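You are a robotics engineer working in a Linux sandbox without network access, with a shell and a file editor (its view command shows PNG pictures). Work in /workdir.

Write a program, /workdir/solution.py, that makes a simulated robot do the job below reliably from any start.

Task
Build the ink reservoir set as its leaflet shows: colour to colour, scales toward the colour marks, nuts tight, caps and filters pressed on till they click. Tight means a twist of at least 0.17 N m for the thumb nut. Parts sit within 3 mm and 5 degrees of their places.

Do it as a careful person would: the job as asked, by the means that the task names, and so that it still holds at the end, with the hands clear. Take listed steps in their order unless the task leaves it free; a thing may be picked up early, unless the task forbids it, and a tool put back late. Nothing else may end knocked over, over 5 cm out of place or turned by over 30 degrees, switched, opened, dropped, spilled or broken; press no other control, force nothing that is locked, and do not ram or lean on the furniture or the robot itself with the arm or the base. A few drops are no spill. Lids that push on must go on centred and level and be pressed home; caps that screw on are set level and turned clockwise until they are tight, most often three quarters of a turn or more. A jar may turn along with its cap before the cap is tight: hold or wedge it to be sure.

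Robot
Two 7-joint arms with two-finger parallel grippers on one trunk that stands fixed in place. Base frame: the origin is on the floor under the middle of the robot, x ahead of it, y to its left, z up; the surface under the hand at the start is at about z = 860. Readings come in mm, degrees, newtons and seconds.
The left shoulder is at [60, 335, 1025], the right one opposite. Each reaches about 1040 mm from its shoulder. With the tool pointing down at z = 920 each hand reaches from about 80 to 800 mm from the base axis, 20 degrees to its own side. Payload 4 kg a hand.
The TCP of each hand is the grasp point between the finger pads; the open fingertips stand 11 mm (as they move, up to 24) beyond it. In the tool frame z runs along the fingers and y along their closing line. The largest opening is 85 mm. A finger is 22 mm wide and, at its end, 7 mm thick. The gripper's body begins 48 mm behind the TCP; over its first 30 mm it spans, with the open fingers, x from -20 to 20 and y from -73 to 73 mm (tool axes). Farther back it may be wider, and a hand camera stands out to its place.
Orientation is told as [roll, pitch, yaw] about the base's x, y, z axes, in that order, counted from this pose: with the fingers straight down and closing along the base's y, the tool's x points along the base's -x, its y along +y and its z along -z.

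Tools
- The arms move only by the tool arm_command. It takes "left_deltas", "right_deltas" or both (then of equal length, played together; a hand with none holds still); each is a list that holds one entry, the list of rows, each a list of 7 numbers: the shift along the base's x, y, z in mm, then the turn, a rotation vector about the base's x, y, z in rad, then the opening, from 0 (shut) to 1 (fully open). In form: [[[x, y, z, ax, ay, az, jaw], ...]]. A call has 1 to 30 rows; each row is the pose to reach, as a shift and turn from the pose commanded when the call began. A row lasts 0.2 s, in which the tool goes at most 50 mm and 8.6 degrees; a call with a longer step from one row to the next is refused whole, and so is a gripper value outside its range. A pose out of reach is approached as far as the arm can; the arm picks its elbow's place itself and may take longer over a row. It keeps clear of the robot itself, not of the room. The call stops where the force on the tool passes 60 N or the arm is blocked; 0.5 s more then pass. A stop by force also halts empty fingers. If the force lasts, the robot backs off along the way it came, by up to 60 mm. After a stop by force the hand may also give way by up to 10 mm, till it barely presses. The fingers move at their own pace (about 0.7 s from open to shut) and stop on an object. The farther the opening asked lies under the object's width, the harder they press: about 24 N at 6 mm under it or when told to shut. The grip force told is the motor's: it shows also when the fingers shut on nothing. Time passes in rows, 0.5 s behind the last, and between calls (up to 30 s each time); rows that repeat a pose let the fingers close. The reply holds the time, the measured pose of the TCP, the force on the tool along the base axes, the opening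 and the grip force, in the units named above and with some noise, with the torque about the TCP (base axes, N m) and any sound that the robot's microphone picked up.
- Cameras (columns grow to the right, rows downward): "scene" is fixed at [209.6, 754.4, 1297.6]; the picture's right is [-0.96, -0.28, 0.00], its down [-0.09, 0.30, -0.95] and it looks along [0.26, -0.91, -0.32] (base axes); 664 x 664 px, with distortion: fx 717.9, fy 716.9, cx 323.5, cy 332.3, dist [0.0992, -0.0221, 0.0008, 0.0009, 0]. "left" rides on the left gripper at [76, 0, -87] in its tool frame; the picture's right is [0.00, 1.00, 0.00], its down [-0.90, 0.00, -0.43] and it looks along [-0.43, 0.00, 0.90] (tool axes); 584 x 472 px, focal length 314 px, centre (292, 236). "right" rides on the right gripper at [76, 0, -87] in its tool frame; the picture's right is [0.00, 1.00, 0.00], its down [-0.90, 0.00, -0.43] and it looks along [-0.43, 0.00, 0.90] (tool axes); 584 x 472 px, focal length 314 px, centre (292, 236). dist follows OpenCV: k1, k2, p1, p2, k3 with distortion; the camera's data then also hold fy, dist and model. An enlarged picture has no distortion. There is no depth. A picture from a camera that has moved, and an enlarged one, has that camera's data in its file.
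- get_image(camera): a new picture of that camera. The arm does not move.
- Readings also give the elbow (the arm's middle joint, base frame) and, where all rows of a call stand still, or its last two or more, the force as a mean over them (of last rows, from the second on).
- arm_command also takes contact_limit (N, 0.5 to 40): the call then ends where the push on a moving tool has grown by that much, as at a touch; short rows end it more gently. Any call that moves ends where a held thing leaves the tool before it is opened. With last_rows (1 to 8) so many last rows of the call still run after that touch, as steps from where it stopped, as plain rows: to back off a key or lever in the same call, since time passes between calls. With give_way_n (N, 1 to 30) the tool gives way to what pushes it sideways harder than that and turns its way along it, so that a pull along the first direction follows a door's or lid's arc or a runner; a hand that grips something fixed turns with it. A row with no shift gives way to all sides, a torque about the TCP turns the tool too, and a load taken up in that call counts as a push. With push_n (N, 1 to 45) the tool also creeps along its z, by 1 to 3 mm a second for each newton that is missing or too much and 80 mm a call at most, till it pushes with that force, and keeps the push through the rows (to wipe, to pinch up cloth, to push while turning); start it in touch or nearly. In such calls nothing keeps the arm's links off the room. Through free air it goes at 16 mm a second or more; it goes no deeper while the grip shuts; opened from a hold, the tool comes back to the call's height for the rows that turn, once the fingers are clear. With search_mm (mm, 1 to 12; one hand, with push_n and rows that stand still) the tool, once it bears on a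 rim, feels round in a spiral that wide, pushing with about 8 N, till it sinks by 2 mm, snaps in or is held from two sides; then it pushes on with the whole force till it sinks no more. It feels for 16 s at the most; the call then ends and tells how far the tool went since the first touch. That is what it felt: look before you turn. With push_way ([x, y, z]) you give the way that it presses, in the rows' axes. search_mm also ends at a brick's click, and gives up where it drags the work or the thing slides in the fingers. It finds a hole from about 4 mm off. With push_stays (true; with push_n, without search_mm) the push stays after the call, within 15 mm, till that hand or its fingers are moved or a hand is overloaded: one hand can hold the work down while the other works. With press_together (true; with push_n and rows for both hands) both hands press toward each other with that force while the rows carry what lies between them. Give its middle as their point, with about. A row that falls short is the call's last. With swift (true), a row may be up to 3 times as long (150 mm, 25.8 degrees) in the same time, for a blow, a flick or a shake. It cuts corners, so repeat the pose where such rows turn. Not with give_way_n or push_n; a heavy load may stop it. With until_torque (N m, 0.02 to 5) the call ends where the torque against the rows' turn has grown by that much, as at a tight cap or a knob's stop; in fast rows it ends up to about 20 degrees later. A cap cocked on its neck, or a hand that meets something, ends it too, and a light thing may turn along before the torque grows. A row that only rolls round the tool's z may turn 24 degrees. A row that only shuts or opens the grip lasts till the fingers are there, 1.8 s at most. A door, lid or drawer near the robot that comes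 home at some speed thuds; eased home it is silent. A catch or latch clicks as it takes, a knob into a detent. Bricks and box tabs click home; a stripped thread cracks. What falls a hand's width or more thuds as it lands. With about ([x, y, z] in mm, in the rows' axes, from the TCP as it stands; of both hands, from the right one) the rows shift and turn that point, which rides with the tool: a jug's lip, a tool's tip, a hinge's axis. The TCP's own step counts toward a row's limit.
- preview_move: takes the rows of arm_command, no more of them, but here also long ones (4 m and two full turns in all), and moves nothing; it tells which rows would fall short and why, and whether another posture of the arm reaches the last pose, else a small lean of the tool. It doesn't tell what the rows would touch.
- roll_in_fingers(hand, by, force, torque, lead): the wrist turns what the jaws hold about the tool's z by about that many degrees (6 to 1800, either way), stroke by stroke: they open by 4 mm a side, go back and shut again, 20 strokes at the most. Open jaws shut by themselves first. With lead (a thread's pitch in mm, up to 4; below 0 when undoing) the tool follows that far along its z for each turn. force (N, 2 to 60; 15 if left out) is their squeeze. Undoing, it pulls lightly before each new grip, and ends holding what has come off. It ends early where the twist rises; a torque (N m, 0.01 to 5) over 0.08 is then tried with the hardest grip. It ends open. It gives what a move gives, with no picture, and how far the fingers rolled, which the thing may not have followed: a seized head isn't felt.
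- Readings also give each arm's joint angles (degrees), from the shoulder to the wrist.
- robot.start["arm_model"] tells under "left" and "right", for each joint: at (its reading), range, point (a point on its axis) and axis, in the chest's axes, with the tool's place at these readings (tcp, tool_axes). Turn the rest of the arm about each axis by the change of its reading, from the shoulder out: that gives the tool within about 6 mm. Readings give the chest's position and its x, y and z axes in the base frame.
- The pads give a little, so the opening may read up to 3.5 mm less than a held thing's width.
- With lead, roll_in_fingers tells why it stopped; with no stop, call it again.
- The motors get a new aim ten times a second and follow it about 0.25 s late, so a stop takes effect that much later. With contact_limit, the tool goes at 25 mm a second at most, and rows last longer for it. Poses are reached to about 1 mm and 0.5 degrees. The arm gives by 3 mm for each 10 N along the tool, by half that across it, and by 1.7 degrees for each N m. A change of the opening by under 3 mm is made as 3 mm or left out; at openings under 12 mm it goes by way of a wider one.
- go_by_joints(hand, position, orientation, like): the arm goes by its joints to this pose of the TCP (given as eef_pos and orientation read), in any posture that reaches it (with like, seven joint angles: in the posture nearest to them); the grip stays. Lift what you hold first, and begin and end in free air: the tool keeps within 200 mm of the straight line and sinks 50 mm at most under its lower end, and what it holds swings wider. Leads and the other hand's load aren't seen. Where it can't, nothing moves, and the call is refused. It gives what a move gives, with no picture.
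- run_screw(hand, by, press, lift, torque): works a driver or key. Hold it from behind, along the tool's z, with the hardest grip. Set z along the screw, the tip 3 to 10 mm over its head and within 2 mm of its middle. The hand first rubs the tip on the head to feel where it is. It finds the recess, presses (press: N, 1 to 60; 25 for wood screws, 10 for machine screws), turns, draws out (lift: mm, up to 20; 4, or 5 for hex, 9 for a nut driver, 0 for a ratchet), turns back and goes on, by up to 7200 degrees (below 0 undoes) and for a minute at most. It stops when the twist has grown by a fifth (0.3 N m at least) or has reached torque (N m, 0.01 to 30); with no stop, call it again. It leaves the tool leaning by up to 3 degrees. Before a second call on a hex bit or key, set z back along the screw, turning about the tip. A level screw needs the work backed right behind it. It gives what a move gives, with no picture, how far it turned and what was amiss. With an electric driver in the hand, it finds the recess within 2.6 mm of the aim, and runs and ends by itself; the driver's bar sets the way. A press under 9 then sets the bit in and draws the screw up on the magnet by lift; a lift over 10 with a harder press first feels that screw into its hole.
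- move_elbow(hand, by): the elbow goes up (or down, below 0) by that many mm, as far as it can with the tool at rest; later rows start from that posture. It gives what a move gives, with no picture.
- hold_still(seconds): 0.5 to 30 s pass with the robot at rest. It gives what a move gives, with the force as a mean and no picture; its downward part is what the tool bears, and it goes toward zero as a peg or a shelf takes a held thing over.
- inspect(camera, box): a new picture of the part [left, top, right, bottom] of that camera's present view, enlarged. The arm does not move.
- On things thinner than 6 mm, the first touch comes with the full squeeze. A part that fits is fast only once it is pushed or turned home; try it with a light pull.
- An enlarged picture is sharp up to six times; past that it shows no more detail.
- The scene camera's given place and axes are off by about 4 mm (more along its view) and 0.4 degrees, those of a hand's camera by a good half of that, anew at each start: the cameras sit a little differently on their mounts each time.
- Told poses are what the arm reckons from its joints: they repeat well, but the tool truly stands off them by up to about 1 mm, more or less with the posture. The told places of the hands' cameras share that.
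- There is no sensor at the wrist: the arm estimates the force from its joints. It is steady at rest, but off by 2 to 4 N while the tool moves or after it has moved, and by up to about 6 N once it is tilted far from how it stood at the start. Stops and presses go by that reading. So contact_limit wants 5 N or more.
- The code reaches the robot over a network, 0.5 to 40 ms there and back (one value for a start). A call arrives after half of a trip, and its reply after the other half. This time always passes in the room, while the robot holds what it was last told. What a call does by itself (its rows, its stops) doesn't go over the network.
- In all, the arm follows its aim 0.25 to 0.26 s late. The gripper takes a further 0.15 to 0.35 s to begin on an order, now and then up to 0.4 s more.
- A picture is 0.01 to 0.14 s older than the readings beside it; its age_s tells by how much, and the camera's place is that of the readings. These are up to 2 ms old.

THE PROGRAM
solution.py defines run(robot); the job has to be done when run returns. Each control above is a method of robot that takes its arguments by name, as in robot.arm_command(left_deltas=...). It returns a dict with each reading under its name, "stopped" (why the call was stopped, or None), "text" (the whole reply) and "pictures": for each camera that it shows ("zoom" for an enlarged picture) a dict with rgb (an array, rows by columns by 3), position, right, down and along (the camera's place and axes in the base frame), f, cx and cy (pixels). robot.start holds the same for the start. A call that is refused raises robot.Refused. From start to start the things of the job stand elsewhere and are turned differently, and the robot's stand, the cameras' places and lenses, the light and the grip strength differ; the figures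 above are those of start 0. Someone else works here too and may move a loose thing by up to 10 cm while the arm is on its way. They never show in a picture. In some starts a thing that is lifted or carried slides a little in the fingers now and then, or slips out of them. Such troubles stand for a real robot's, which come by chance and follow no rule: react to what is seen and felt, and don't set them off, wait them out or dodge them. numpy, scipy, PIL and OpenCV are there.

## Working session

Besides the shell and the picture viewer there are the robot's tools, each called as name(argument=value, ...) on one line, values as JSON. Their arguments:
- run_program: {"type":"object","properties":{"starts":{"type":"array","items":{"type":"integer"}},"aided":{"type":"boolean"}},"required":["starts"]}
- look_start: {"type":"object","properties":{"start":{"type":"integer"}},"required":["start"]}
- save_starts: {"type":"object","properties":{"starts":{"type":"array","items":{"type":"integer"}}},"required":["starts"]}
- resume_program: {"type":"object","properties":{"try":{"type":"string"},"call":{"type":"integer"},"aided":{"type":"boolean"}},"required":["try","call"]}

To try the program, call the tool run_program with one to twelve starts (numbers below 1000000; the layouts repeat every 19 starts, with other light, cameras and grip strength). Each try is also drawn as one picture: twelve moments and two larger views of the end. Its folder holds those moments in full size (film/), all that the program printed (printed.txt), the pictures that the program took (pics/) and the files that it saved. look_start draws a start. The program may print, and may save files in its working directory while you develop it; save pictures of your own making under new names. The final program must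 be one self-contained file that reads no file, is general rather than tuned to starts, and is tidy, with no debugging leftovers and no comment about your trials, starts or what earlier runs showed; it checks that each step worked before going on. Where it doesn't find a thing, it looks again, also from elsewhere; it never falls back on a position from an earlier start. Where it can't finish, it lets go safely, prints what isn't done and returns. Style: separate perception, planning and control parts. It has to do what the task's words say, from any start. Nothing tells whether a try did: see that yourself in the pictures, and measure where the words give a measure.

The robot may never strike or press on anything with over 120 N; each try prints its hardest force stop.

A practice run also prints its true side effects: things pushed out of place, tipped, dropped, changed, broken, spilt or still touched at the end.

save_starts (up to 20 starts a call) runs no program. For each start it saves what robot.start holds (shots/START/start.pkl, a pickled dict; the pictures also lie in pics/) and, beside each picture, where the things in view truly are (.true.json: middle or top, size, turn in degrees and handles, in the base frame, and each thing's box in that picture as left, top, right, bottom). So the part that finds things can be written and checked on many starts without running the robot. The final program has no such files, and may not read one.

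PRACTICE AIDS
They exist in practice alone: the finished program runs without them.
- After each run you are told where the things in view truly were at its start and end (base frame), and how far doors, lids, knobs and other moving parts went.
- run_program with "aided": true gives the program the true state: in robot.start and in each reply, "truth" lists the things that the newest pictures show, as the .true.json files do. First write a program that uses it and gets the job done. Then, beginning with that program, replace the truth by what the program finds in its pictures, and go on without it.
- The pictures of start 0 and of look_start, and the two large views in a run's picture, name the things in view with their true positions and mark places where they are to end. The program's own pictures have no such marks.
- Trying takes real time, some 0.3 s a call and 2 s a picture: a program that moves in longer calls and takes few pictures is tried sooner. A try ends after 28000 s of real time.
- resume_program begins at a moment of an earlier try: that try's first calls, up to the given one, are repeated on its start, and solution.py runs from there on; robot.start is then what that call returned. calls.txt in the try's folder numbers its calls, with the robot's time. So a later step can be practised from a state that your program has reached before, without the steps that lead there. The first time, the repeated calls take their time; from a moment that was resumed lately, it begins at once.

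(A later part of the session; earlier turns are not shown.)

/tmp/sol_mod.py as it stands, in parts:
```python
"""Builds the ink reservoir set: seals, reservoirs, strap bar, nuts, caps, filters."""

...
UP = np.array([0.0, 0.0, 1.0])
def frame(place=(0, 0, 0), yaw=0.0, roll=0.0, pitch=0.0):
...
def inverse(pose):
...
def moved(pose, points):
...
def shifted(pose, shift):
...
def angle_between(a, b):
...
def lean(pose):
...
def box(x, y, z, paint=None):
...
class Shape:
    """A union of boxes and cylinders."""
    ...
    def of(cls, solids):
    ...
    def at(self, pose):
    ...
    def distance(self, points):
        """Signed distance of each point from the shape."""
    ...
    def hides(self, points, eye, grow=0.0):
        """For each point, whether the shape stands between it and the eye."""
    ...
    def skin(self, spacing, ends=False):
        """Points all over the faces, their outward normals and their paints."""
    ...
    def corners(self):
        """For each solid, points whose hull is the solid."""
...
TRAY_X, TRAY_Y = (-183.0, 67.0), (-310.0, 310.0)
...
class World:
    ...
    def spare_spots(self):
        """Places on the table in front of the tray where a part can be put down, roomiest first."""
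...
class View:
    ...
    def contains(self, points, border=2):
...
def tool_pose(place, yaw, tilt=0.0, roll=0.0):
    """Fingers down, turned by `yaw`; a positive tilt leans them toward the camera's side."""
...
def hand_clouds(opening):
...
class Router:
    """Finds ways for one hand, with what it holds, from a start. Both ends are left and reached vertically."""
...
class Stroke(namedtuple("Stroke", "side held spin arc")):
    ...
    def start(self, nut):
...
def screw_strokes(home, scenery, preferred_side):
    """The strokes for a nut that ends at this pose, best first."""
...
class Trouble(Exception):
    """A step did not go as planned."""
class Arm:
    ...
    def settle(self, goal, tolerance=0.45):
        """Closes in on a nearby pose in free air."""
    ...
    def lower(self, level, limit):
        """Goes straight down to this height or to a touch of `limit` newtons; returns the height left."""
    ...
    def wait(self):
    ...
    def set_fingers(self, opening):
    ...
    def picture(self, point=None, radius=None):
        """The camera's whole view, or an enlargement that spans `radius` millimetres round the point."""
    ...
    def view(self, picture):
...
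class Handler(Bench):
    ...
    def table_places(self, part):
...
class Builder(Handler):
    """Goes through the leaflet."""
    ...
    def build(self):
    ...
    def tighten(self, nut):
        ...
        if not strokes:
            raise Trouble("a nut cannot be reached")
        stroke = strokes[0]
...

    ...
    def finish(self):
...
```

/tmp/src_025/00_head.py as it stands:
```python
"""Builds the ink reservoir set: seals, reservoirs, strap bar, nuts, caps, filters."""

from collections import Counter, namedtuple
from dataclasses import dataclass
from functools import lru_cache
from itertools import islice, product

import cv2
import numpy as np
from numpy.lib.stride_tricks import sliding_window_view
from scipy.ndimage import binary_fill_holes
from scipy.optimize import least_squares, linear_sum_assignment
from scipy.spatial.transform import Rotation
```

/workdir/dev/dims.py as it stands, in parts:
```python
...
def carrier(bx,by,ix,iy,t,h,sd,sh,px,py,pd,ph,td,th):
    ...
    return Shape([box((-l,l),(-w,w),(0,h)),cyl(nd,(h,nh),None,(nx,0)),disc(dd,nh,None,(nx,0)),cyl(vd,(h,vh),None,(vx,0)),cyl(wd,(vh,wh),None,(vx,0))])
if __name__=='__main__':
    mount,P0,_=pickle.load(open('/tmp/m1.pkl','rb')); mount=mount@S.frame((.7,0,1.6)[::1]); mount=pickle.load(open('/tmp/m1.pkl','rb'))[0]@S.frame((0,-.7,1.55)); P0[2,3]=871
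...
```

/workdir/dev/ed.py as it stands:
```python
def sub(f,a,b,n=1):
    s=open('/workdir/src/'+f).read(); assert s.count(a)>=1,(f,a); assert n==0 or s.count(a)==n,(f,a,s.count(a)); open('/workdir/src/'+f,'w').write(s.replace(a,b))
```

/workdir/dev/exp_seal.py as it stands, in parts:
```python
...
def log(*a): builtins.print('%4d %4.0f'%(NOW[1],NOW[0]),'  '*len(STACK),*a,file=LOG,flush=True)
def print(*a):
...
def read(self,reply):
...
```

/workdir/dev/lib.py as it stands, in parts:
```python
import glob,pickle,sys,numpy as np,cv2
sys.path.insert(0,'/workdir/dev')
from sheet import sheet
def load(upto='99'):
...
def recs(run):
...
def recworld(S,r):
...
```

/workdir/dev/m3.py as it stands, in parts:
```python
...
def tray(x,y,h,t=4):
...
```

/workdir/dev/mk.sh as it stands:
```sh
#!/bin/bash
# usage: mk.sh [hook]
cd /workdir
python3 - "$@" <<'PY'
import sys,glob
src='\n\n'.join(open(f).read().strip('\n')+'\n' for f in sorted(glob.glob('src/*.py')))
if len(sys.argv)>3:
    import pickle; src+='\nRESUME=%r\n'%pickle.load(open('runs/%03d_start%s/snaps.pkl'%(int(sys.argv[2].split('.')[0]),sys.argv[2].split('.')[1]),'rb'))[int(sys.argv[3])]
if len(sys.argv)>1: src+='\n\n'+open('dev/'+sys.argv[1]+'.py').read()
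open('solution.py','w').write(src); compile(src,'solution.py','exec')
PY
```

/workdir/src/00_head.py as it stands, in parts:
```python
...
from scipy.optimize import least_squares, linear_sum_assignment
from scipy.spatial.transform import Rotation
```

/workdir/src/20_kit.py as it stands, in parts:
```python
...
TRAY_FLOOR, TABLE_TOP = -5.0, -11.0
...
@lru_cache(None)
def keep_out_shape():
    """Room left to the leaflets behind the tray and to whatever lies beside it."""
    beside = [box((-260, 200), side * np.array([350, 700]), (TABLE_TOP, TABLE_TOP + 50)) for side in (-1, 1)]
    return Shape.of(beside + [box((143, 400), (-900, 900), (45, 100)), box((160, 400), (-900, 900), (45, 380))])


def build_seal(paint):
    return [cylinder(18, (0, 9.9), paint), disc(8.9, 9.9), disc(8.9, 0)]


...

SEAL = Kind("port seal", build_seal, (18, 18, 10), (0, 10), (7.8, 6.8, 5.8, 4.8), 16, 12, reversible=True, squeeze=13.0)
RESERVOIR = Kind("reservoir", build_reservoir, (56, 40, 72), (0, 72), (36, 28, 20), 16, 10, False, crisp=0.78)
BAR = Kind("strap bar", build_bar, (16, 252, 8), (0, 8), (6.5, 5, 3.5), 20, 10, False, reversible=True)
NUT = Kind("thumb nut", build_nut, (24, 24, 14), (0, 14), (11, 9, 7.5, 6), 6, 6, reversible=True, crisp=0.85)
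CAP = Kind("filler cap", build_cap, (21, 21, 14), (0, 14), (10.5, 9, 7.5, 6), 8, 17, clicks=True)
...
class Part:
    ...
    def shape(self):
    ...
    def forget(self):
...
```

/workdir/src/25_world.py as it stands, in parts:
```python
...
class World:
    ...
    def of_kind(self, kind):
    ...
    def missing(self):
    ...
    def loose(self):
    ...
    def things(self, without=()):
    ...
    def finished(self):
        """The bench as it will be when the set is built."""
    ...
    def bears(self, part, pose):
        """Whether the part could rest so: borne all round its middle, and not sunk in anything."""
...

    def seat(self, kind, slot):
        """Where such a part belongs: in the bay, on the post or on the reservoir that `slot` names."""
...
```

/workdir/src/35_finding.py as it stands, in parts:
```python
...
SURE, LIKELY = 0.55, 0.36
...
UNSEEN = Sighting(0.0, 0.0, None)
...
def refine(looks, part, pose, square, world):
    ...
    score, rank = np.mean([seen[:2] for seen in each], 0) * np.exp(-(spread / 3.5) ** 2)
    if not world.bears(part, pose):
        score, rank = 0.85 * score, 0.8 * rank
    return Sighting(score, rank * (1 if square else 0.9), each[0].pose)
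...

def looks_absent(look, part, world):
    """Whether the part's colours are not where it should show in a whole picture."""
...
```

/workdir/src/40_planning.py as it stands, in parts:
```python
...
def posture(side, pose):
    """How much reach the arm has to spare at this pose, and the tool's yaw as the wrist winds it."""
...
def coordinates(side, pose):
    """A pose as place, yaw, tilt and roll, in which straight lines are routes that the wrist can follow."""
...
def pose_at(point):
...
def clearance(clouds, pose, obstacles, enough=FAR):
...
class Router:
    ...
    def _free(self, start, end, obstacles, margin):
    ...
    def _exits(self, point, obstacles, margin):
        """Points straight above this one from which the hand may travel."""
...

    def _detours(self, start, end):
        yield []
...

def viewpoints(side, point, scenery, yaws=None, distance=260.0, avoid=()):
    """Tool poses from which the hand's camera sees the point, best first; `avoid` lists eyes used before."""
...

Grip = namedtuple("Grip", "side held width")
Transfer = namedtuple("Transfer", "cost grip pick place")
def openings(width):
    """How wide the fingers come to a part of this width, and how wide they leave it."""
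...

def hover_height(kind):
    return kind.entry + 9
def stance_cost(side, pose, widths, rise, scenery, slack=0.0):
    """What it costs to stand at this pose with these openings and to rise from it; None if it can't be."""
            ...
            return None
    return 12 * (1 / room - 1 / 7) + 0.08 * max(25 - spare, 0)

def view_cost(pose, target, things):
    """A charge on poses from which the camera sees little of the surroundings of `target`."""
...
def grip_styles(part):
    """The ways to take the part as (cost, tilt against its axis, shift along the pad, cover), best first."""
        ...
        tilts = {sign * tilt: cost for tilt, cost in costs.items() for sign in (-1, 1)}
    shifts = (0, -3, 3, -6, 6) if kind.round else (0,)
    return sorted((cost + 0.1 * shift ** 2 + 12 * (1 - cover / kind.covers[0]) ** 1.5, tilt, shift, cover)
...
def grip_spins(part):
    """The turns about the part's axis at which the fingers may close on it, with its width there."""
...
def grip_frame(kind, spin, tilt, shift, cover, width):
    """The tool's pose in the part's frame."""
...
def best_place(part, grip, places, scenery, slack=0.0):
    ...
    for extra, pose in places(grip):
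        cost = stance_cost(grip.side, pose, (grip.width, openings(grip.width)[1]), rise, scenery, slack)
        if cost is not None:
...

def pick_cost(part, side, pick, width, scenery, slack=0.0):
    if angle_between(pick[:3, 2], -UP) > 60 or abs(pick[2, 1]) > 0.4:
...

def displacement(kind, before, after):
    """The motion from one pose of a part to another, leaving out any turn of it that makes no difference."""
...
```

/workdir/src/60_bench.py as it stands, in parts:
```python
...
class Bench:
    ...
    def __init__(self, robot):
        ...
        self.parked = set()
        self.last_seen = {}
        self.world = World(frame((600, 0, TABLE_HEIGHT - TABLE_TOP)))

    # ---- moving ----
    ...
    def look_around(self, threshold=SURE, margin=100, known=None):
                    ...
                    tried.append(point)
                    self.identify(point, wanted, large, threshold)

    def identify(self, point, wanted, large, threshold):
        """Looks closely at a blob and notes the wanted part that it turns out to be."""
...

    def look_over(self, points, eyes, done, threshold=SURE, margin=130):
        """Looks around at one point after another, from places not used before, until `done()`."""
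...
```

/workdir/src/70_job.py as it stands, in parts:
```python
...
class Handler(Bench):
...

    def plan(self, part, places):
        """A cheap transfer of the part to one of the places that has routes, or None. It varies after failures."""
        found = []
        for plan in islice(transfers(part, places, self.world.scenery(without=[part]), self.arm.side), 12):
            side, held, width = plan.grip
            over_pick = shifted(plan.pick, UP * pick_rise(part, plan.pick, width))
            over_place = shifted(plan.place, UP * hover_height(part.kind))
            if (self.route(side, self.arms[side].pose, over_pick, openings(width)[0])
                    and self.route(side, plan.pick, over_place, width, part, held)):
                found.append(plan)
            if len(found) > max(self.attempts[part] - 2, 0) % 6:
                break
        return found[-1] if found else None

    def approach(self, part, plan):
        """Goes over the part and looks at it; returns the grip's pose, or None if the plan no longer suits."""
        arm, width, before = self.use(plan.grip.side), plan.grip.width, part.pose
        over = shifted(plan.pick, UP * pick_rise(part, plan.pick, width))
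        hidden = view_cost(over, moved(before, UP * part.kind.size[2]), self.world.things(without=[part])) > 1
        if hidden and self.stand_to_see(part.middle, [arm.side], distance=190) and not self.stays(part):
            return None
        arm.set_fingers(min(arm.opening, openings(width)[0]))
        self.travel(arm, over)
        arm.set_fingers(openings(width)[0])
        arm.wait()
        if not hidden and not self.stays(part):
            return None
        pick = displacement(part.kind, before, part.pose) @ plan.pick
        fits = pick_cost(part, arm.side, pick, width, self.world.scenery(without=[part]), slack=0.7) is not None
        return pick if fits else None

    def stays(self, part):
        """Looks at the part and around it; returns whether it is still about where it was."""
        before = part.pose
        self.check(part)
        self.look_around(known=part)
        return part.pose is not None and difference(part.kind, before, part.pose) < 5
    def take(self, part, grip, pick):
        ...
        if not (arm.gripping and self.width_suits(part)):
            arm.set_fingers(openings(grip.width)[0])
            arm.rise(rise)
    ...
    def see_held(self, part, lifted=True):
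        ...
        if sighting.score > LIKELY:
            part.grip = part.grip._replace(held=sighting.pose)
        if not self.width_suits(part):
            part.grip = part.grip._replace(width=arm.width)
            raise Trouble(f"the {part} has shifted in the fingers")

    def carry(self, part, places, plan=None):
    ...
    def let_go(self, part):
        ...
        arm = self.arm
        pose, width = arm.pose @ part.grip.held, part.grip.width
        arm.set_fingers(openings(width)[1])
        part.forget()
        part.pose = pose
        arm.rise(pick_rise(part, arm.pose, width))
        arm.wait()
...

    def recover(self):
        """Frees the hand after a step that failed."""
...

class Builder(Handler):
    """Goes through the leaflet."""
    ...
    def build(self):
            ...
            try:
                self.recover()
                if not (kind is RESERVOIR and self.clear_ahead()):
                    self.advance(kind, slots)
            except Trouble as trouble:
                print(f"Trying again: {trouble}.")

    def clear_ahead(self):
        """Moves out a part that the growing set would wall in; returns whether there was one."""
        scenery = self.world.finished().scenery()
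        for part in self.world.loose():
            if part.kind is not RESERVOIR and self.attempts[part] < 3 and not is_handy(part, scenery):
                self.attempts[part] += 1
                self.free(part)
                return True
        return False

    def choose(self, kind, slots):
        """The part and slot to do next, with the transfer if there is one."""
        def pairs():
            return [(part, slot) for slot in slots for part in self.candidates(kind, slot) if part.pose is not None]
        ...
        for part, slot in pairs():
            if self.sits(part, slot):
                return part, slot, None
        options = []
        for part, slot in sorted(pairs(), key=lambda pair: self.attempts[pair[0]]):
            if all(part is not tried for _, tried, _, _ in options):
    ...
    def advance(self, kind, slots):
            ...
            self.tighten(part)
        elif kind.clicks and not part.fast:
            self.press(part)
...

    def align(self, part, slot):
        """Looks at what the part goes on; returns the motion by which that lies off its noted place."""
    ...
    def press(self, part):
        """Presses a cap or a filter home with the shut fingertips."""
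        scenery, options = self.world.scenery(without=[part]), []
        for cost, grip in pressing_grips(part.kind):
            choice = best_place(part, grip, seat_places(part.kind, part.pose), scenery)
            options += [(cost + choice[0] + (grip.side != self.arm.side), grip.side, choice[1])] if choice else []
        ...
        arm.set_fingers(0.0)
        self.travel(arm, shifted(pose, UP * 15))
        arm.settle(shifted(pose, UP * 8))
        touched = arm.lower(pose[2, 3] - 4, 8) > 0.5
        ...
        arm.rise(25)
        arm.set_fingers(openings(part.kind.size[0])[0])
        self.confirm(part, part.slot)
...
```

View /tmp/a.png

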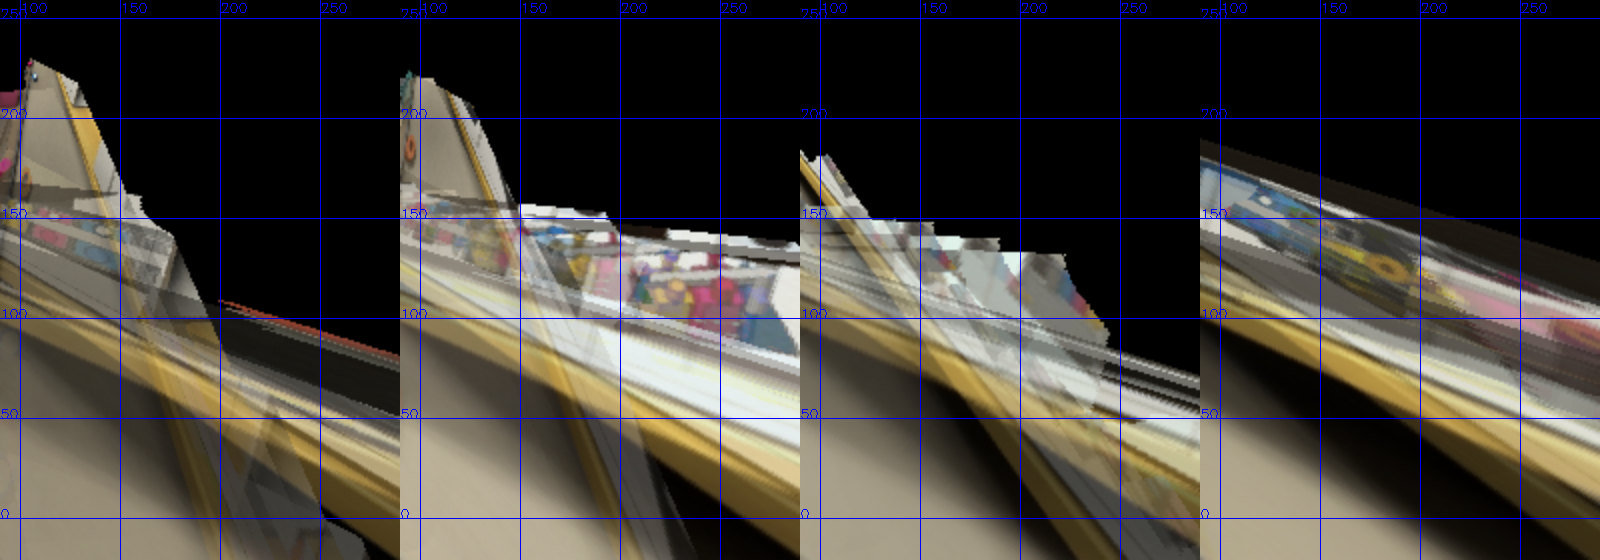

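```bash
cd /workdir; rm -rf /tmp/src_031; cp -r src /tmp/src_031; python3 - <<'EOF'
import sys,re; sys.path.insert(0,'dev')
from ed import sub
def between(f,a,b,new):
    s=open('src/'+f).read(); i=s.index(a); j=s.index(b,i); open('src/'+f,'w').write(s[:i]+new+s[j:])
sub('00_head.py','from scipy.spatial.transform','from scipy.sparse.csgraph import dijkstra\nfrom scipy.spatial.transform')
between('20_kit.py','def keep_out_shape','def build_seal','''def keep_out_shape():
    """Room left to the shelf behind the tray, to the leaflets that lean on it and to whatever lies beside the tray."""
    beside = [box((-260, 200), side * np.array([350, 700]), (TABLE_TOP, TABLE_TOP + 50)) for side in (-1, 1)]
    leaflets = Shape.of([box((0, 100), (-900, 900), (0, 300))]).at(frame((168, 0, 88), pitch=22))
    return Shape.of(beside + [box((158, 400), (-900, 900), (62, 94))]) + leaflets


''')
between('40_planning.py','    def _detours','def viewpoints','''    def _byways(self, first, last, obstacles, margin):
        """Free points scattered about the straight way between these two."""
        random = np.random.default_rng(0)
        for share in random.choice([0, 0, 0.3, 0.5, 0.7, 1, 1], 200):
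            offset = random.normal(0, (120, 120, 70, 0, 12, 0)) * random.uniform(0.2, 1)
            point = first + (last - first) * share + np.r_[offset[:2], abs(offset[2]), offset[3:]]
            pose = pose_at(point)
            if posture(self.side, pose).spare > 2 and clearance(self.clouds, pose, obstacles, margin + 4) > margin + 3:
                yield point

    def _chain(self, goal, firsts, lasts, byways, obstacles, margin):
        """The shortest free chain of points to the goal, or None. Its links are tested only as they are needed."""
        points = np.array([self.start, goal, *firsts, *lasts, *byways])
        lengths = 30 + np.linalg.norm((points[:, None] - points) * [1, 1, 1, 0.3, 2, 2], axis=-1)
        tested = np.zeros(lengths.shape, bool)
        tested[0, 2:][:len(firsts)] = tested[2 + len(firsts):, 1][:len(lasts)] = True
        lengths[:2][~tested[:2]] = lengths[:, :2][~tested[:, :2]] = np.inf
        for _ in range(150):
            before, path = dijkstra(lengths, indices=0, return_predecessors=True)[1], [1]
            while path[0] > 0:
                path.insert(0, before[path[0]])
            if path[0] < 0:
                break
            for a, b in zip(path, path[1:]):
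                if not (tested[a, b] or self._free(points[a], points[b], obstacles, margin)):
                    lengths[a, b] = np.inf
                    break
                tested[a, b] = True
            else:
                return points[path]
        return None

    def route(self, goal, stay_high=False):
        """The waypoints to the goal, or None."""
        goal = coordinates(self.side, goal)
        levels = [(self.scenery.blanket, 12)] if stay_high else []
        for blanket, margin in levels + [(self.scenery.low_blanket, 14), (self.scenery.low_blanket, 5)]:
            obstacles = self.scenery.things + self.scenery.ground + blanket
            firsts, lasts = self._exits(self.start, obstacles, margin), self._exits(goal, obstacles, margin)
            for count in (0, 50) if firsts and lasts else ():
                byways = islice(self._byways(firsts[0], lasts[0], obstacles, margin), count)
                chain = self._chain(goal, firsts, lasts, byways, obstacles, margin)
                if chain is not None:
                    return [end for begin, end in zip(chain, chain[1:]) if np.abs(end - begin).max() > 0.5] or [goal]
        return None


''')
between('40_planning.py','Grip = namedtuple','def hover_height','''class Grip(namedtuple("Grip", "side held width slack", defaults=(0.0,))):
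    """A hold on a part: its pose in the tool's frame, its width, and how much of the usual margins is given up."""

    @property
    def coming(self):
        """The opening with which the fingers come to the part."""
        return int(self.width + (11 if self.width > 30 else 9) - 2 * self.slack)

    @property
    def leaving(self):
        return int(self.width + 8 - 1.6 * self.slack)


Transfer = namedtuple("Transfer", "cost grip pick place")


''')
sub('40_planning.py','return 12 * (1 / room - 1 / 7) + 0.08','return 12 * max(1 / (room + slack) - 1 / 7, 0) + 0.08')
sub('40_planning.py','shifts = (0, -3, 3, -6, 6) if kind.round else (0,)','shifts = (0,) if kind is RESERVOIR else (0, -3, 3, -6, 6)')
sub('40_planning.py','''        cost = stance_cost(grip.side, pose, (grip.width, openings(grip.width)[1]), rise, scenery, slack)''',
 '''        cost = stance_cost(grip.side, pose, (grip.width, grip.leaving), rise, scenery, grip.slack + slack)''')
between('40_planning.py','def pick_cost','def displacement','''def pick_cost(part, grip, pick, scenery, slack=0.0):
    if angle_between(pick[:3, 2], -UP) > 60 or abs(pick[2, 1]) > 0.4:
        return None
    rise = pick_rise(part, pick, grip.width)
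    cost = stance_cost(grip.side, pick, (grip.width, grip.coming), rise, scenery, grip.slack + slack)
    if cost is None:
        return None
    top = moved(part.pose, UP * part.kind.size[2])
    return cost + view_cost(shifted(pick, UP * rise), top, scenery.things)


def picks(part, side, style, scenery, slack=0.0):
    """The ways for this hand to take the part in this style, as (cost, grip, tool pose)."""
    for spin, width in grip_spins(part):
        taken = grip_frame(part.kind, spin, *style, width)
        grip = Grip(side, inverse(frame(yaw=-spin * part.kind.round) @ taken), width, slack)
        cost = pick_cost(part, grip, part.pose @ taken, scenery)
        if cost is not None:
            yield cost, grip, part.pose @ taken


def is_handy(part, scenery):
    """Whether there is an easy grip on the part."""
    return any(style_cost + cost < 9 for style_cost, *style in grip_styles(part) if style_cost < 5
               for side in SIDES for cost, _, _ in picks(part, side, style, scenery))


def transfers(part, places, scenery, preferred_side, slack):
    """Ways to take the part and set it at one of the places, cheapest first.

    `places(grip)` gives (extra cost, tool pose) for a part held so.
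    """
    waiting = []
    for style_cost, *style in grip_styles(part):
        waiting.sort(key=lambda transfer: transfer.cost)
        while waiting and waiting[0].cost <= style_cost + 1.5:
            yield waiting.pop(0)
        for side in SIDES:
            found, place = [], None
            for cost, grip, pick in picks(part, side, style, scenery, slack):
                if place is None or not part.kind.round:
                    place = best_place(part, grip, places, scenery)
                if place:
                    winding = abs(posture(side, pick).yaw - posture(side, place[1]).yaw)
                    cost += style_cost + place[0] + winding / 300 + 0.5 * (side != preferred_side)
                    found.append(Transfer(cost, grip, pick, place[1]))
                elif part.kind.round:
                    break
            waiting += sorted(found, key=lambda transfer: transfer.cost)[:3]
    yield from sorted(waiting, key=lambda transfer: transfer.cost)


''')
sub('20_kit.py','(6.5, 5, 3.5), 20','(6.5, 5.5, 4.5, 3.5), 20')

# world
sub('25_world.py','''    def seat(self, kind, slot):''','''    def has_twin(self, part, pose):
        """Whether another part of this kind is known to lie just there."""
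        middle = moved(pose, UP * part.kind.size[2] / 2)
        return any(other is not part and other.pose is not None and np.linalg.norm(other.middle - middle) < 9
                   for other in self.of_kind(part.kind))

    def lies_on_set(self, part):
        return (np.abs(moved(inverse(self.carrier), part.middle)[:2]) < (40, 130)).all()

    def patches(self):
        """Free points all over the tray and the table around it, at the height of a small part."""
        points = moved(self.tray, list(product(range(-290, 151, 20), range(-400, 401, 20), (0,))))
        return points[self.things().distance(points + 6 * UP) > 6]

    def seat(self, kind, slot):''')
sub('35_finding.py','''    if not world.bears(part, pose):
        score, rank = 0.85''','''    if world.has_twin(part, pose):
        return UNSEEN._replace(pose=pose)
    if not world.bears(part, pose):
        score, rank = 0.85''')
sub('35_finding.py','''def looks_absent(''','''def in_plain_sight(view, points, world):
    """For each point, whether a small part that lay there would show well in a whole picture."""
    return (view.contains(points, 20) & (np.linalg.norm(points - view.eye, axis=1) < 400)
            & ~view.hand.hides(points, view.eye, 7) & ~world.things().hides(points + 6 * UP, view.eye, 2))


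def looks_absent(''')

# bench
between('60_bench.py','    def look_over','ZZZ' ,'') if False else None
s=open('src/60_bench.py').read(); i=s.index('    def look_over')
open('src/60_bench.py','w').write(s[:i]+'''    def look_at_spot(self, point, eyes, threshold=SURE, margin=130):
        """Looks around at the point, from a place that is not among the `eyes` used for it before."""
        used = [eye for spot, eye in eyes if np.linalg.norm(spot - point) < 60]
        if self.stand_to_see(point, avoid=used):
            eyes.append((point, self.arm.eye))
            self.look_around(threshold, margin)
        self.unseen = self.unseen[np.linalg.norm(self.unseen - point, axis=1) > 30]

    def look_over(self, near, eyes, done, threshold=SURE):
        """Looks at what is still unseen, wide stretches and those about `near` first, until `done()`."""
        while len(self.unseen) and not done():
            worth = 1 + 10 * np.exp(-(np.linalg.norm(self.unseen - near, axis=1) / 150) ** 2)
            closeness = np.exp(-(np.linalg.norm(self.unseen[:, None] - self.unseen, axis=-1) / 80) ** 2)
            self.look_at_spot(self.unseen[np.argmax(closeness @ worth)], eyes, threshold)

    def survey(self):
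        """Looks over the tray, and then into the corners if parts are missing."""
        world, eyes = self.world, []
        self.unseen = world.patches()
        self.find_bar(*world.of_kind(BAR))
        for x, y in ((-120, -200), (20, -200), (-140, 0), (20, 0), (-120, 190), (20, 190)):
            self.look_at_spot(moved(world.tray, (x, y, 0)), eyes, margin=20)
        self.unseen = world.patches()
        self.look_over(world.tray[:3, 3], eyes, lambda: all(part.kind is BAR for part in world.missing()))

    def seek(self, part):
        """Looks for a missing part, first where it was last seen, then everywhere and less and less choosily."""
        if part.kind is BAR:
            return self.find_bar(part)
        near, eyes, combed = self.last_seen.get(part, self.world.carrier[:3, 3]), [], {}
        alike = [other for other in self.world.missing() if (other.kind, other.paint) == (part.kind, part.paint)]

        def found():
            return any(other.pose is not None for other in alike)

        for threshold in (SURE, 0.5, 0.45, 0.4):
            self.unseen = self.world.patches()
            for _ in range(2):
                if not found():
                    self.look_at_spot(near, eyes, threshold)
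            self.look_over(near, eyes, found, threshold)
            if not found() and part.kind is not RESERVOIR:
                self.comb_carrier(part, near, combed, threshold)
''')
sub('60_bench.py','''        self.last_seen = {}
''','''        self.last_seen = {}
        self.unseen = np.zeros((0, 3))      # points on the bench that a search has still to see
''')
sub('60_bench.py','''                    self.identify(point, wanted, large, threshold)
''','''                    self.identify(point, wanted, large, threshold)
        self.unseen = self.unseen[~in_plain_sight(view, self.unseen, world)]
''')
sub('60_bench.py','''        self.unseen = world.patches()
        self.find_bar(*world.of_kind(BAR))''','''        self.find_bar(*world.of_kind(BAR))''')

# job
between('70_job.py','    def plan(self','    def stays','''    def plan(self, part, places):
        """A cheap transfer of the part to one of the places that has routes, or None.

        After failures it tries other grips, and makes do with less and less room.
        """
        failures, found = max(self.attempts[part] - 2, 0), []
        scenery = self.world.scenery(without=[part])
        for plan in islice(transfers(part, places, scenery, self.arm.side, min(0.5 * failures, 2.5)), 12):
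            grip = plan.grip
            over_pick = shifted(plan.pick, UP * pick_rise(part, plan.pick, grip.width))
            over_place = shifted(plan.place, UP * hover_height(part.kind))
            if (self.route(grip.side, self.arms[grip.side].pose, over_pick, grip.coming)
                    and self.route(grip.side, plan.pick, over_place, grip.width, part, grip.held)):
                found.append(plan)
            if len(found) > failures % 4:
                break
        return found[-1] if found else None

    def approach(self, part, plan):
        """Goes over the part and looks at it; returns the grip's pose, or None if the plan no longer suits."""
        arm, grip, before = self.use(plan.grip.side), plan.grip, part.pose
        over = shifted(plan.pick, UP * pick_rise(part, plan.pick, grip.width))
        hidden = view_cost(over, moved(before, UP * part.kind.size[2]), self.world.things(without=[part])) > 1
        if hidden and self.stand_to_see(part.middle, [arm.side], distance=190) and not self.stays(part):
            return None
        arm.set_fingers(min(arm.opening, grip.coming))
        self.travel(arm, over)
        arm.set_fingers(grip.coming)
        arm.wait()
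        if not hidden and not self.stays(part):
            return None
        pick = displacement(part.kind, before, part.pose) @ plan.pick
        fits = pick_cost(part, grip, pick, self.world.scenery(without=[part]), slack=0.7) is not None
        return pick if fits else None

''')
sub('70_job.py','arm.set_fingers(openings(grip.width)[0])','arm.set_fingers(grip.coming)')
sub('70_job.py','''        pose, width = arm.pose @ part.grip.held, part.grip.width
        arm.set_fingers(openings(width)[1])
        part.forget()
        part.pose = pose
        arm.rise(pick_rise(part, arm.pose, width))''','''        grip = part.grip
        part.forget()
        part.pose = arm.pose @ grip.held
        arm.set_fingers(grip.leaving)
        arm.rise(pick_rise(part, arm.pose, grip.width))''')
sub('70_job.py','arm.set_fingers(openings(part.kind.size[0])[0])','arm.set_fingers(part.kind.size[0] + 9)')
between('70_job.py','    def recover','class Builder','''    def leave(self, part):
        """Sets the held part down on whatever lies straight under it."""
        foot = np.concatenate(part.shape.at(self.arm.pose @ part.grip.held).corners())[:, 2].min()
        self.arm.lower(self.arm.pose[2, 3] - foot + self.world.levels().min(), 6)
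        self.let_go(part)
        self.check(part)

    def recover(self):
        """Frees the hand after a step that failed."""
        arm = self.arm
        for part, release in product(self.world.parts, (self.put_down, self.put_down, self.leave)):
            if part.grip and not arm.gripping:
                part.forget()
                self.last_seen[part] = np.r_[arm.pose[:2, 3], self.world.carrier[2, 3]]
            elif part.grip:
                try:
                    release(part)
                except Trouble as trouble:
                    print(f"Still holding the {part}: {trouble}.")


''')
between('70_job.py','            try:\n                self.recover()','    def choose','''            try:
                self.recover()
                if not self.clear_ahead(kind):
                    self.advance(kind, slots)
            except Trouble as trouble:
                print(f"Trying again: {trouble}.")

    def clear_ahead(self, kind):
        """Moves a later part that lies on the set, or that the reservoirs would wall in; returns whether there was one."""
        scenery = self.world.finished().scenery()
        for part in self.world.loose():
            if part.kind is not kind and self.attempts[part] < 7 and (
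                    self.world.lies_on_set(part) or (kind is RESERVOIR and not is_handy(part, scenery))):
                self.attempts[part] += 1
                self.free(part)
                return True
        return False

''')
sub('70_job.py','''            if self.sits(part, slot):
                return part, slot, None
        options = []
        for part, slot in sorted(pairs(), key=lambda pair: self.attempts[pair[0]]):''','''            if self.sits(part, slot) or self.is_cocked(part, slot):
                return part, slot, None
        options, astray = [], [pair for pair in pairs() if self.world.lies_on_set(pair[0])]
        for part, slot in sorted(astray or pairs(), key=lambda pair: self.attempts[pair[0]]):''')
sub('70_job.py','''        self.attempts[part] += 1
        self.last_seen[part] = part.middle
        if not self.sits(part, slot):
''','''        cocked = self.is_cocked(part, slot)
        self.attempts[part] += 1
        self.last_seen[part] = part.middle
        if not (cocked or self.sits(part, slot)):
''')
sub('70_job.py','elif kind.clicks and not part.fast:','elif cocked or (kind.clicks and not part.fast):')
sub('70_job.py','''    def align(self''','''    def is_cocked(self, part, slot):
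        """Whether the part is a seal that has caught on its spigot, so that a press may still take it home."""
        offset = moved(inverse(self.world.seat(part.kind, slot)), part.middle)
        return (part.kind is SEAL and self.attempts[part] % 4 < 3 and not self.sits(part, slot)
                and np.hypot(*offset[:2]) < 4.5 and lean(part.pose) < 35)

    def align(self''')
sub('70_job.py','"""Presses a cap or a filter home with the shut fingertips."""\n        scenery, options = self.world.scenery(without=[part]), []',
 '"""Presses a part home with the shut fingertips."""\n        scenery, seat, options = self.world.scenery(without=[part]), self.world.seat(part.kind, part.slot), []')
sub('70_job.py','seat_places(part.kind, part.pose), scenery)','seat_places(part.kind, seat), scenery)')
sub('70_job.py','''        self.travel(arm, shifted(pose, UP * 15))
        arm.settle(shifted(pose, UP * 8))''','''        self.travel(arm, shifted(pose, UP * 20))
        arm.settle(shifted(pose, UP * 14))''')
EOF
grep -n "openings(" src/*.py; dev/mk.sh hook
```

```text
(no output)
```

```bash
cd /workdir; python3 - <<'EOF'
import sys,re; sys.path.insert(0,'dev')
from ed import sub
sub('70_job.py','''        for plan in islice(transfers(part, places, scenery, self.arm.side, min(0.5 * failures, 2.5)), 12):
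            grip = plan.grip
''','''        plans = (islice(transfers(part, places, scenery, self.arm.side, slack), 12)
                 for slack in sorted({0.0, min(0.5 * failures, 2.5)}))
        for plan in chain.from_iterable(plans):
            grip = plan.grip
''')
sub('00_head.py','import islice, product','import chain, islice, product')
sub('40_planning.py','''                chain = self._chain(goal, firsts, lasts, byways, obstacles, margin)
                if chain is not None:
                    return [end for begin, end in zip(chain, chain[1:]) if''','''                path = self._chain(goal, firsts, lasts, byways, obstacles, margin)
                if path is not None:
                    return [end for begin, end in zip(path, path[1:]) if''')
EOF
cat > dev/layouts.py <<'EOF'
# gathers the true starting places of all parts in each layout
import sys,json; sys.path.insert(0,'/workdir/dev')
from lib import *
out={}
for n in range(19):
    T=[]
    def add(ts):
        for t in ts:
            if 'centre' not in t: continue
            same=[u for u in T if u['name']==t['name']]
            cap={'port seal':4,'thumb nut':2}.get(t['name'],1)
            if len(same)<cap and all(np.linalg.norm(np.subtract(u['centre'],t['centre']))>12 for u in same): T.append(t)
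    for f in sorted(glob.glob('/workdir/shots/%d/pics/*.true.json'%n)):
        d=json.load(open(f)); add(d if isinstance(d,list) else d.get('things',d))
    for d in sorted(glob.glob('/workdir/runs/*_start%d/log.pkl'%n))[-1:]:
        for r in pickle.load(open(d,'rb'))[:60]: add(r.get('truth') or [])
    out[n]=T; print(n,len([t for t in T if any(w in t['name'] for w in ('seal','reservoir','cap','filter','nut','bar'))]),end='; ')
pickle.dump(out,open('/workdir/dev/layouts.pkl','wb'))
print(out[0][:3])
EOF
python3 dev/layouts.py
```

```text
0 16; 1 16; 2 16; 3 16; 4 16; 5 16; 6 16; 7 16; 8 16; 9 16; 10 18; 11 16; 12 16; 13 17; 14 16; 15 16; 16 16; 17 17; 18 16; [{'name': 'port seal', 'centre': [402.0, 18.0, 865.0], 'size': [18.0, 17.0, 10.0], 'yaw': -92.0, 'tilt': 0, 'foot_top_z': [860.0, 870.0], 'box': [152, 125, 173, 144]}, {'name': 'black reservoir', 'centre': [633.0, 133.0, 910.0], 'size': [40.0, 56.0, 88.0], 'yaw': 165.0, 'tilt': 0, 'foot_top_z': [866.0, 954.0], 'box': [247, 295, 300, 365]}, {'name': 'port seal', 'centre': [411.0, -75.0, 868.0], 'size': [18.0, 17.0, 10.0], 'yaw': -106.0, 'tilt': 20, 'foot_top_z': [859.0, 876.0], 'box': [64, 134, 88, 153]}]
```

```bash
cd /workdir; cat > dev/t_sim.py <<'EOF'
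# planner-level dry run: t_sim.py seed layouts...
import sys,time; sys.path.insert(0,'/workdir/dev')
from lib import *
S=load(); np.set_printoptions(precision=1,suppress=True)
LAY=pickle.load(open('/workdir/dev/layouts.pkl','rb'))
def make(n,seed):
    rng=np.random.default_rng(1000*seed+n); T=list(LAY[n]); bar=[t for t in T if t['name']=='strap bar'][0]['centre']
    W=S.World(S.frame((bar[0]+143,bar[1],871))); W.bays=dict(zip(S.INKS,S.BAYS))
    for p in W.parts:
        ts=[t for t in T if t['name']==str(p)]
        if not ts: continue
        t=ts[0]; T.remove(t); c=np.array(t['centre'])
        if p.kind is S.BAR: p.pose=S.frame((c[0],c[1],t['foot_top_z'][0]),t['yaw']+90)
        elif p.kind is S.RESERVOIR: p.pose=S.frame((c[0],c[1],t['foot_top_z'][0]),t['yaw']+90)
        elif t['tilt']>150: p.pose=S.frame(c,0,0,180)@S.frame(-S.UP*p.kind.size[2]/2)
        elif t['tilt']>5:
            x,y,_=S.moved(S.inverse(W.tray),c); gaps={0:abs(x-65),180:abs(x+181),90:abs(y-308),-90:abs(y+308)}; way=min(gaps,key=gaps.get)
            inside=S.TRAY_X[0]+2<x<S.TRAY_X[1]-2 and abs(y)<308
            p.pose=S.frame(c,way+180*inside,0,t['tilt'])@S.frame(-S.UP*p.kind.size[2]/2)
        else: p.pose=S.frame((c[0],c[1],t['foot_top_z'][0]))
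    def drop(p,near):
        for _ in range(3000):
            xy=near+rng.uniform(-70,70,2) if near is not None else W.tray[:2,3]+rng.uniform((-205,-325),(95,250))
            x,y=xy-W.tray[:2,3]
            if not(-260<x<100 and abs(y)<330): continue
            z=866 if S.TRAY_X[0]<x<S.TRAY_X[1] and abs(y)<310 else 860
            pose=S.frame((*xy,z),rng.uniform(0,360)); pts=p.shape.at(pose).skin(5,ends=True)[0]
            if W.things(without=[p]).distance(pts).min()>2: p.pose=pose; return
    for p in W.parts:
        if p.pose is None: drop(p,None)
    if seed:
        for i in rng.choice(len(W.parts),4,replace=False):
            if W.parts[i].kind is not S.BAR: drop(W.parts[i],W.parts[i].pose[:2,3])
    return W
class FakeArm:
    def __init__(s,side): s.side=side; s.pose=S.tool_pose((440,520*S.SIDES[side],1080),110*S.SIDES[side]); s.opening=s.width=85; s.clicks=0; s.gripping=True
    eye=S.Arm.eye
    def follow(s,route,pace=0): s.pose=S.pose_at(route[-1])
    def settle(s,p): s.pose=p
    def set_fingers(s,o): s.opening=s.width=o
    def wait(s): pass
    def unwind(s,l): pass
    def rise(s,h): s.pose=S.shifted(s.pose,S.UP*h)
    def lower(s,level,lim): s.rise(level-s.pose[2,3]); s.clicks+=1; return 1.
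    def push(s,*a,**k): pass
class Dry(S.Builder):
    def __init__(s,W):
        s.arms={k:FakeArm(k) for k in S.SIDES}; s.arm=s.arms['right']; s.parked=set(); s.last_seen={}; s.world=W; s.attempts=S.Counter(); s.notes=[]; s.unseen=np.zeros((0,3))
    def check(s,p,strict=True): p.views=(None,None)[:0]; return True
    def look_again(s,p): s.notes.append('NOWAY %s %s'%(p,p.middle-s.world.tray[:3,3]))
    def look_around(s,*a,**k): pass
    def see_held(s,p,lifted=True): pass
    def width_suits(s,p): return True
    def align(s,p,slot): return np.eye(4)
    def confirm(s,p,slot,sunk=0.): p.pose=S.displacement(p.kind,p.pose,s.world.seat(p.kind,slot)@S.frame(-S.UP*sunk))@p.pose
    def take(s,p,grip,pick):
        if grip.slack: s.notes.append('slack%.1f %s %s'%(grip.slack,p,p.middle-s.world.tray[:3,3]))
        s.arm.pose=pick; p.forget(); p.grip=grip; s.arm.width=grip.width
    def put_down(s,p,plan=None): s.notes.append('aside %s'%p); S.Builder.put_down(s,p,plan)
    def tighten(s,nut):
        home=s.world.seat(S.NUT,nut.slot)@S.frame(-S.UP*S.THREAD); st=S.screw_strokes(home,s.world.scenery(without=[nut]),s.arm.side)
        if not st: raise S.Trouble('a nut cannot be reached')
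        arm=s.use(st[0].side); s.travel(arm,S.shifted(st[0].start(nut),S.UP*22)); nut.pose=home
        if st[0].arc<100: s.notes.append('arc%d'%st[0].arc)
if __name__=='__main__':
    for n in map(int,sys.argv[2:]):
        W=make(n,int(sys.argv[1])); B=Dry(W); B.ATTEMPTS=14; S.print=lambda *a:B.notes.append(a[0][14:70]); t=time.time()
        try: B.build(); B.finish(); res='ok'
        except S.Trouble as e: res='FAIL %s'%e
        print(n,res,'%.0fs'%(time.time()-t),dict(S.Counter(B.notes)),flush=True)
EOF
export OMP_NUM_THREADS=1 OPENBLAS_NUM_THREADS=1; (python3 dev/t_sim.py 0 16 12 15 17 2 13 0 3 4 > /tmp/sim_a.txt 2>&1 &) ; sleep 3; timeout 560 python3 dev/t_sim.py 0 6 7 8 9 10 14 > /tmp/sim_b.txt 2>&1; cat /tmp/sim_a.txt /tmp/sim_b.txt
```

```text
16 ok 96s {'aside pink vent filter': 1, 'aside blue reservoir': 1, 'aside pink reservoir': 1, 'arc90': 1}
12 FAIL a port seal will not go to its place 285s {'aside pink vent filter': 1, 'NOWAY port seal [  77. -297.   -3.]': 10, 'there is no way to take the port seal.': 10}
15 ok 90s {}
6 ok 106s {'aside yellow filler cap': 1}
7 ok 48s {}
8 ok 46s {'aside thumb nut': 1}
9 ok 65s {'aside thumb nut': 1, 'aside pink filler cap': 1}
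10 ok 114s {'aside pink vent filter': 1}
14 ok 92s {'aside yellow filler cap': 1}
```

```bash
cd /workdir; export OMP_NUM_THREADS=1 OPENBLAS_NUM_THREADS=1; cat > dev/t_why.py <<'EOF'
import sys; sys.path.insert(0,'/workdir/dev')
from t_sim import *
def why(W,part,top=6):
    sc=W.scenery(without=[part]); res=[]; print('part',part.middle,part.pose[:3,2])
    for c,*style in S.grip_styles(part):
      for side in S.SIDES:
        for spin,width in S.grip_spins(part):
            pick=part.pose@S.grip_frame(part.kind,spin,*style,width)
            if S.angle_between(pick[:3,2],-S.UP)>60 or abs(pick[2,1])>0.4: continue
            rise=S.pick_rise(part,pick,width)
            spare=min(S.posture(side,S.shifted(pick,S.UP*l)).spare for l in (0,rise))
            if spare<-20: continue
            rooms=[S.clearance(S.hand_clouds(int(width+9)),pick,o,20) for o in (W.things(without=[part]),S.keep_out_shape().at(W.tray),sc.ground)]
            res.append((min((spare-3)/3,rooms[0]-1.2,rooms[1]-1.2,rooms[2]-1.7),side,style,S.coordinates(side,pick)[3:].round(),round(spare),np.array(rooms)))
    for r in sorted(res,key=lambda r:-r[0])[:top]: print('  ',*r[1:])
if __name__=='__main__':
    W=make(12,0); part=[p for p in W.of_kind(S.SEAL) if S.lean(p.pose)>5][0]; why(W,part)
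    B=Dry(W); sc=W.scenery(without=[part]); print([s[:3,3] for s in W.spare_spots()])
    for plan in S.islice(S.transfers(part,B.table_places(part),sc,'right',0.),5):
        g=plan.grip; print(round(plan.cost,1),g.side,S.coordinates(g.side,plan.pick),S.coordinates(g.side,plan.place))
        R=S.Router(g.side,plan.pick,S.hand_clouds(18),sc); obs=sc.things+sc.ground+sc.low_blanket
        print([(l,round(S.posture(g.side,S.shifted(plan.pick,S.UP*l)).spare),round(S.clearance(R.clouds,S.shifted(plan.pick,S.UP*l),obs))) for l in range(0,70,10)])
EOF
python3 dev/t_why.py; cat /tmp/sim_a.txt | tail -n +4
```

```text
part [ 731. -447.  868.] [ 0.  -0.3  0.9]
   right [18, 3, 6.8] [-270.   -2.    0.] 18 [-0.5  3.   0.4]
   right [10, 3, 5.8] [-270.  -10.    0.] 9 [-0.5  3.   0.3]
   right [18, 3, 5.8] [-270.   -2.    0.] 18 [-0.5  3.   1.4]
   right [-10, -3, 5.8] [-90.  10.   0.] 9 [-0.5  3.   0.3]
   right [10, 3, 4.8] [-270.  -10.    0.] 9 [-0.5  3.   1.2]
   right [-18, -3, 6.8] [-90.   2.   0.] 18 [-0.5  3.   0.4]
[array([404.,  30., 860.]), array([354.,  30., 860.])]
```

```bash
cd /workdir; export OMP_NUM_THREADS=1 OPENBLAS_NUM_THREADS=1; sed -i 's/way=min(gaps,key=gaps.get)/way=0 if x>67 else min(gaps,key=gaps.get)/' dev/t_sim.py; python3 - <<'EOF'
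import sys; sys.path.insert(0,'/workdir/dev')
from t_why import *
for run in ('28.12','28.15'):
    W=recworld(S,recs(run)[-1]); part=[p for p in W.loose() if p.kind is S.SEAL][0]; why(W,part,4)
    B=Dry(W); sc=W.scenery(without=[part])
    for a in (0,4,7):
        B.attempts[part]=a; plan=B.plan(part,B.table_places(part)); print(a,plan and (round(plan.cost,1),plan.grip.slack,S.coordinates(plan.grip.side,plan.pick)))
        if plan: break
EOF
cat /tmp/sim_a.txt | tail -n +4
```

```text
part [ 730.4 -445.6  868.1] [ 0.3 -0.   0.9]
   right [35, -6, 4.8] [-180.   15.   -0.] 80 [5.2 4.6 6.2]
   right [35, -6, 5.8] [-180.   15.   -0.] 79 [4.8 4.6 5.7]
   right [35, -6, 6.8] [-180.   15.   -0.] 79 [4.2 4.6 5.3]
   right [35, -6, 7.8] [-180.   15.   -0.] 79 [3.5 4.6 4.6]
0 (np.float64(11.6), 0.0, array([ 729.8, -445.6,  892.3, -180. ,   14.7,   -0. ]))
part [ 679.8 -177.4  868.2] [ 0.4 -0.   0.9]
   right [-18, -6, 4.8] [-317.   -4.   16.] 39 [2.  3.1 2.1]
   right [-18, -6, 4.8] [-43.  -2. -14.] 4 [1.8 2.2 3.5]
   right [-18, 6, 4.8] [-332.   -0.   12.] 17 [1.5 5.8 4.7]
   right [-18, -3, 4.8] [-332.   -0.   12.] 18 [ 1.5 13.4  3.3]
0 None
4 (np.float64(10.5), 1.0, array([ 686.7, -178. ,  891.4,   -0.5,    2.9,    1.4]))
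17 ok 90s {'aside pink filler cap': 1, 'aside black filler cap': 2}
```

```bash
cd /workdir; sleep 330; tail -n +4 /tmp/sim_a.txt; dev/mk.sh hook
```

```text
17 ok 90s {'aside pink filler cap': 1, 'aside black filler cap': 2}
2 ok 22s {'aside pink reservoir': 1}
13 ok 56s {'aside port seal': 1, 'aside pink filler cap': 1}
0 ok 42s {}
3 ok 82s {'aside port seal': 1, 'aside black filler cap': 1}
4 ok 53s {}
```

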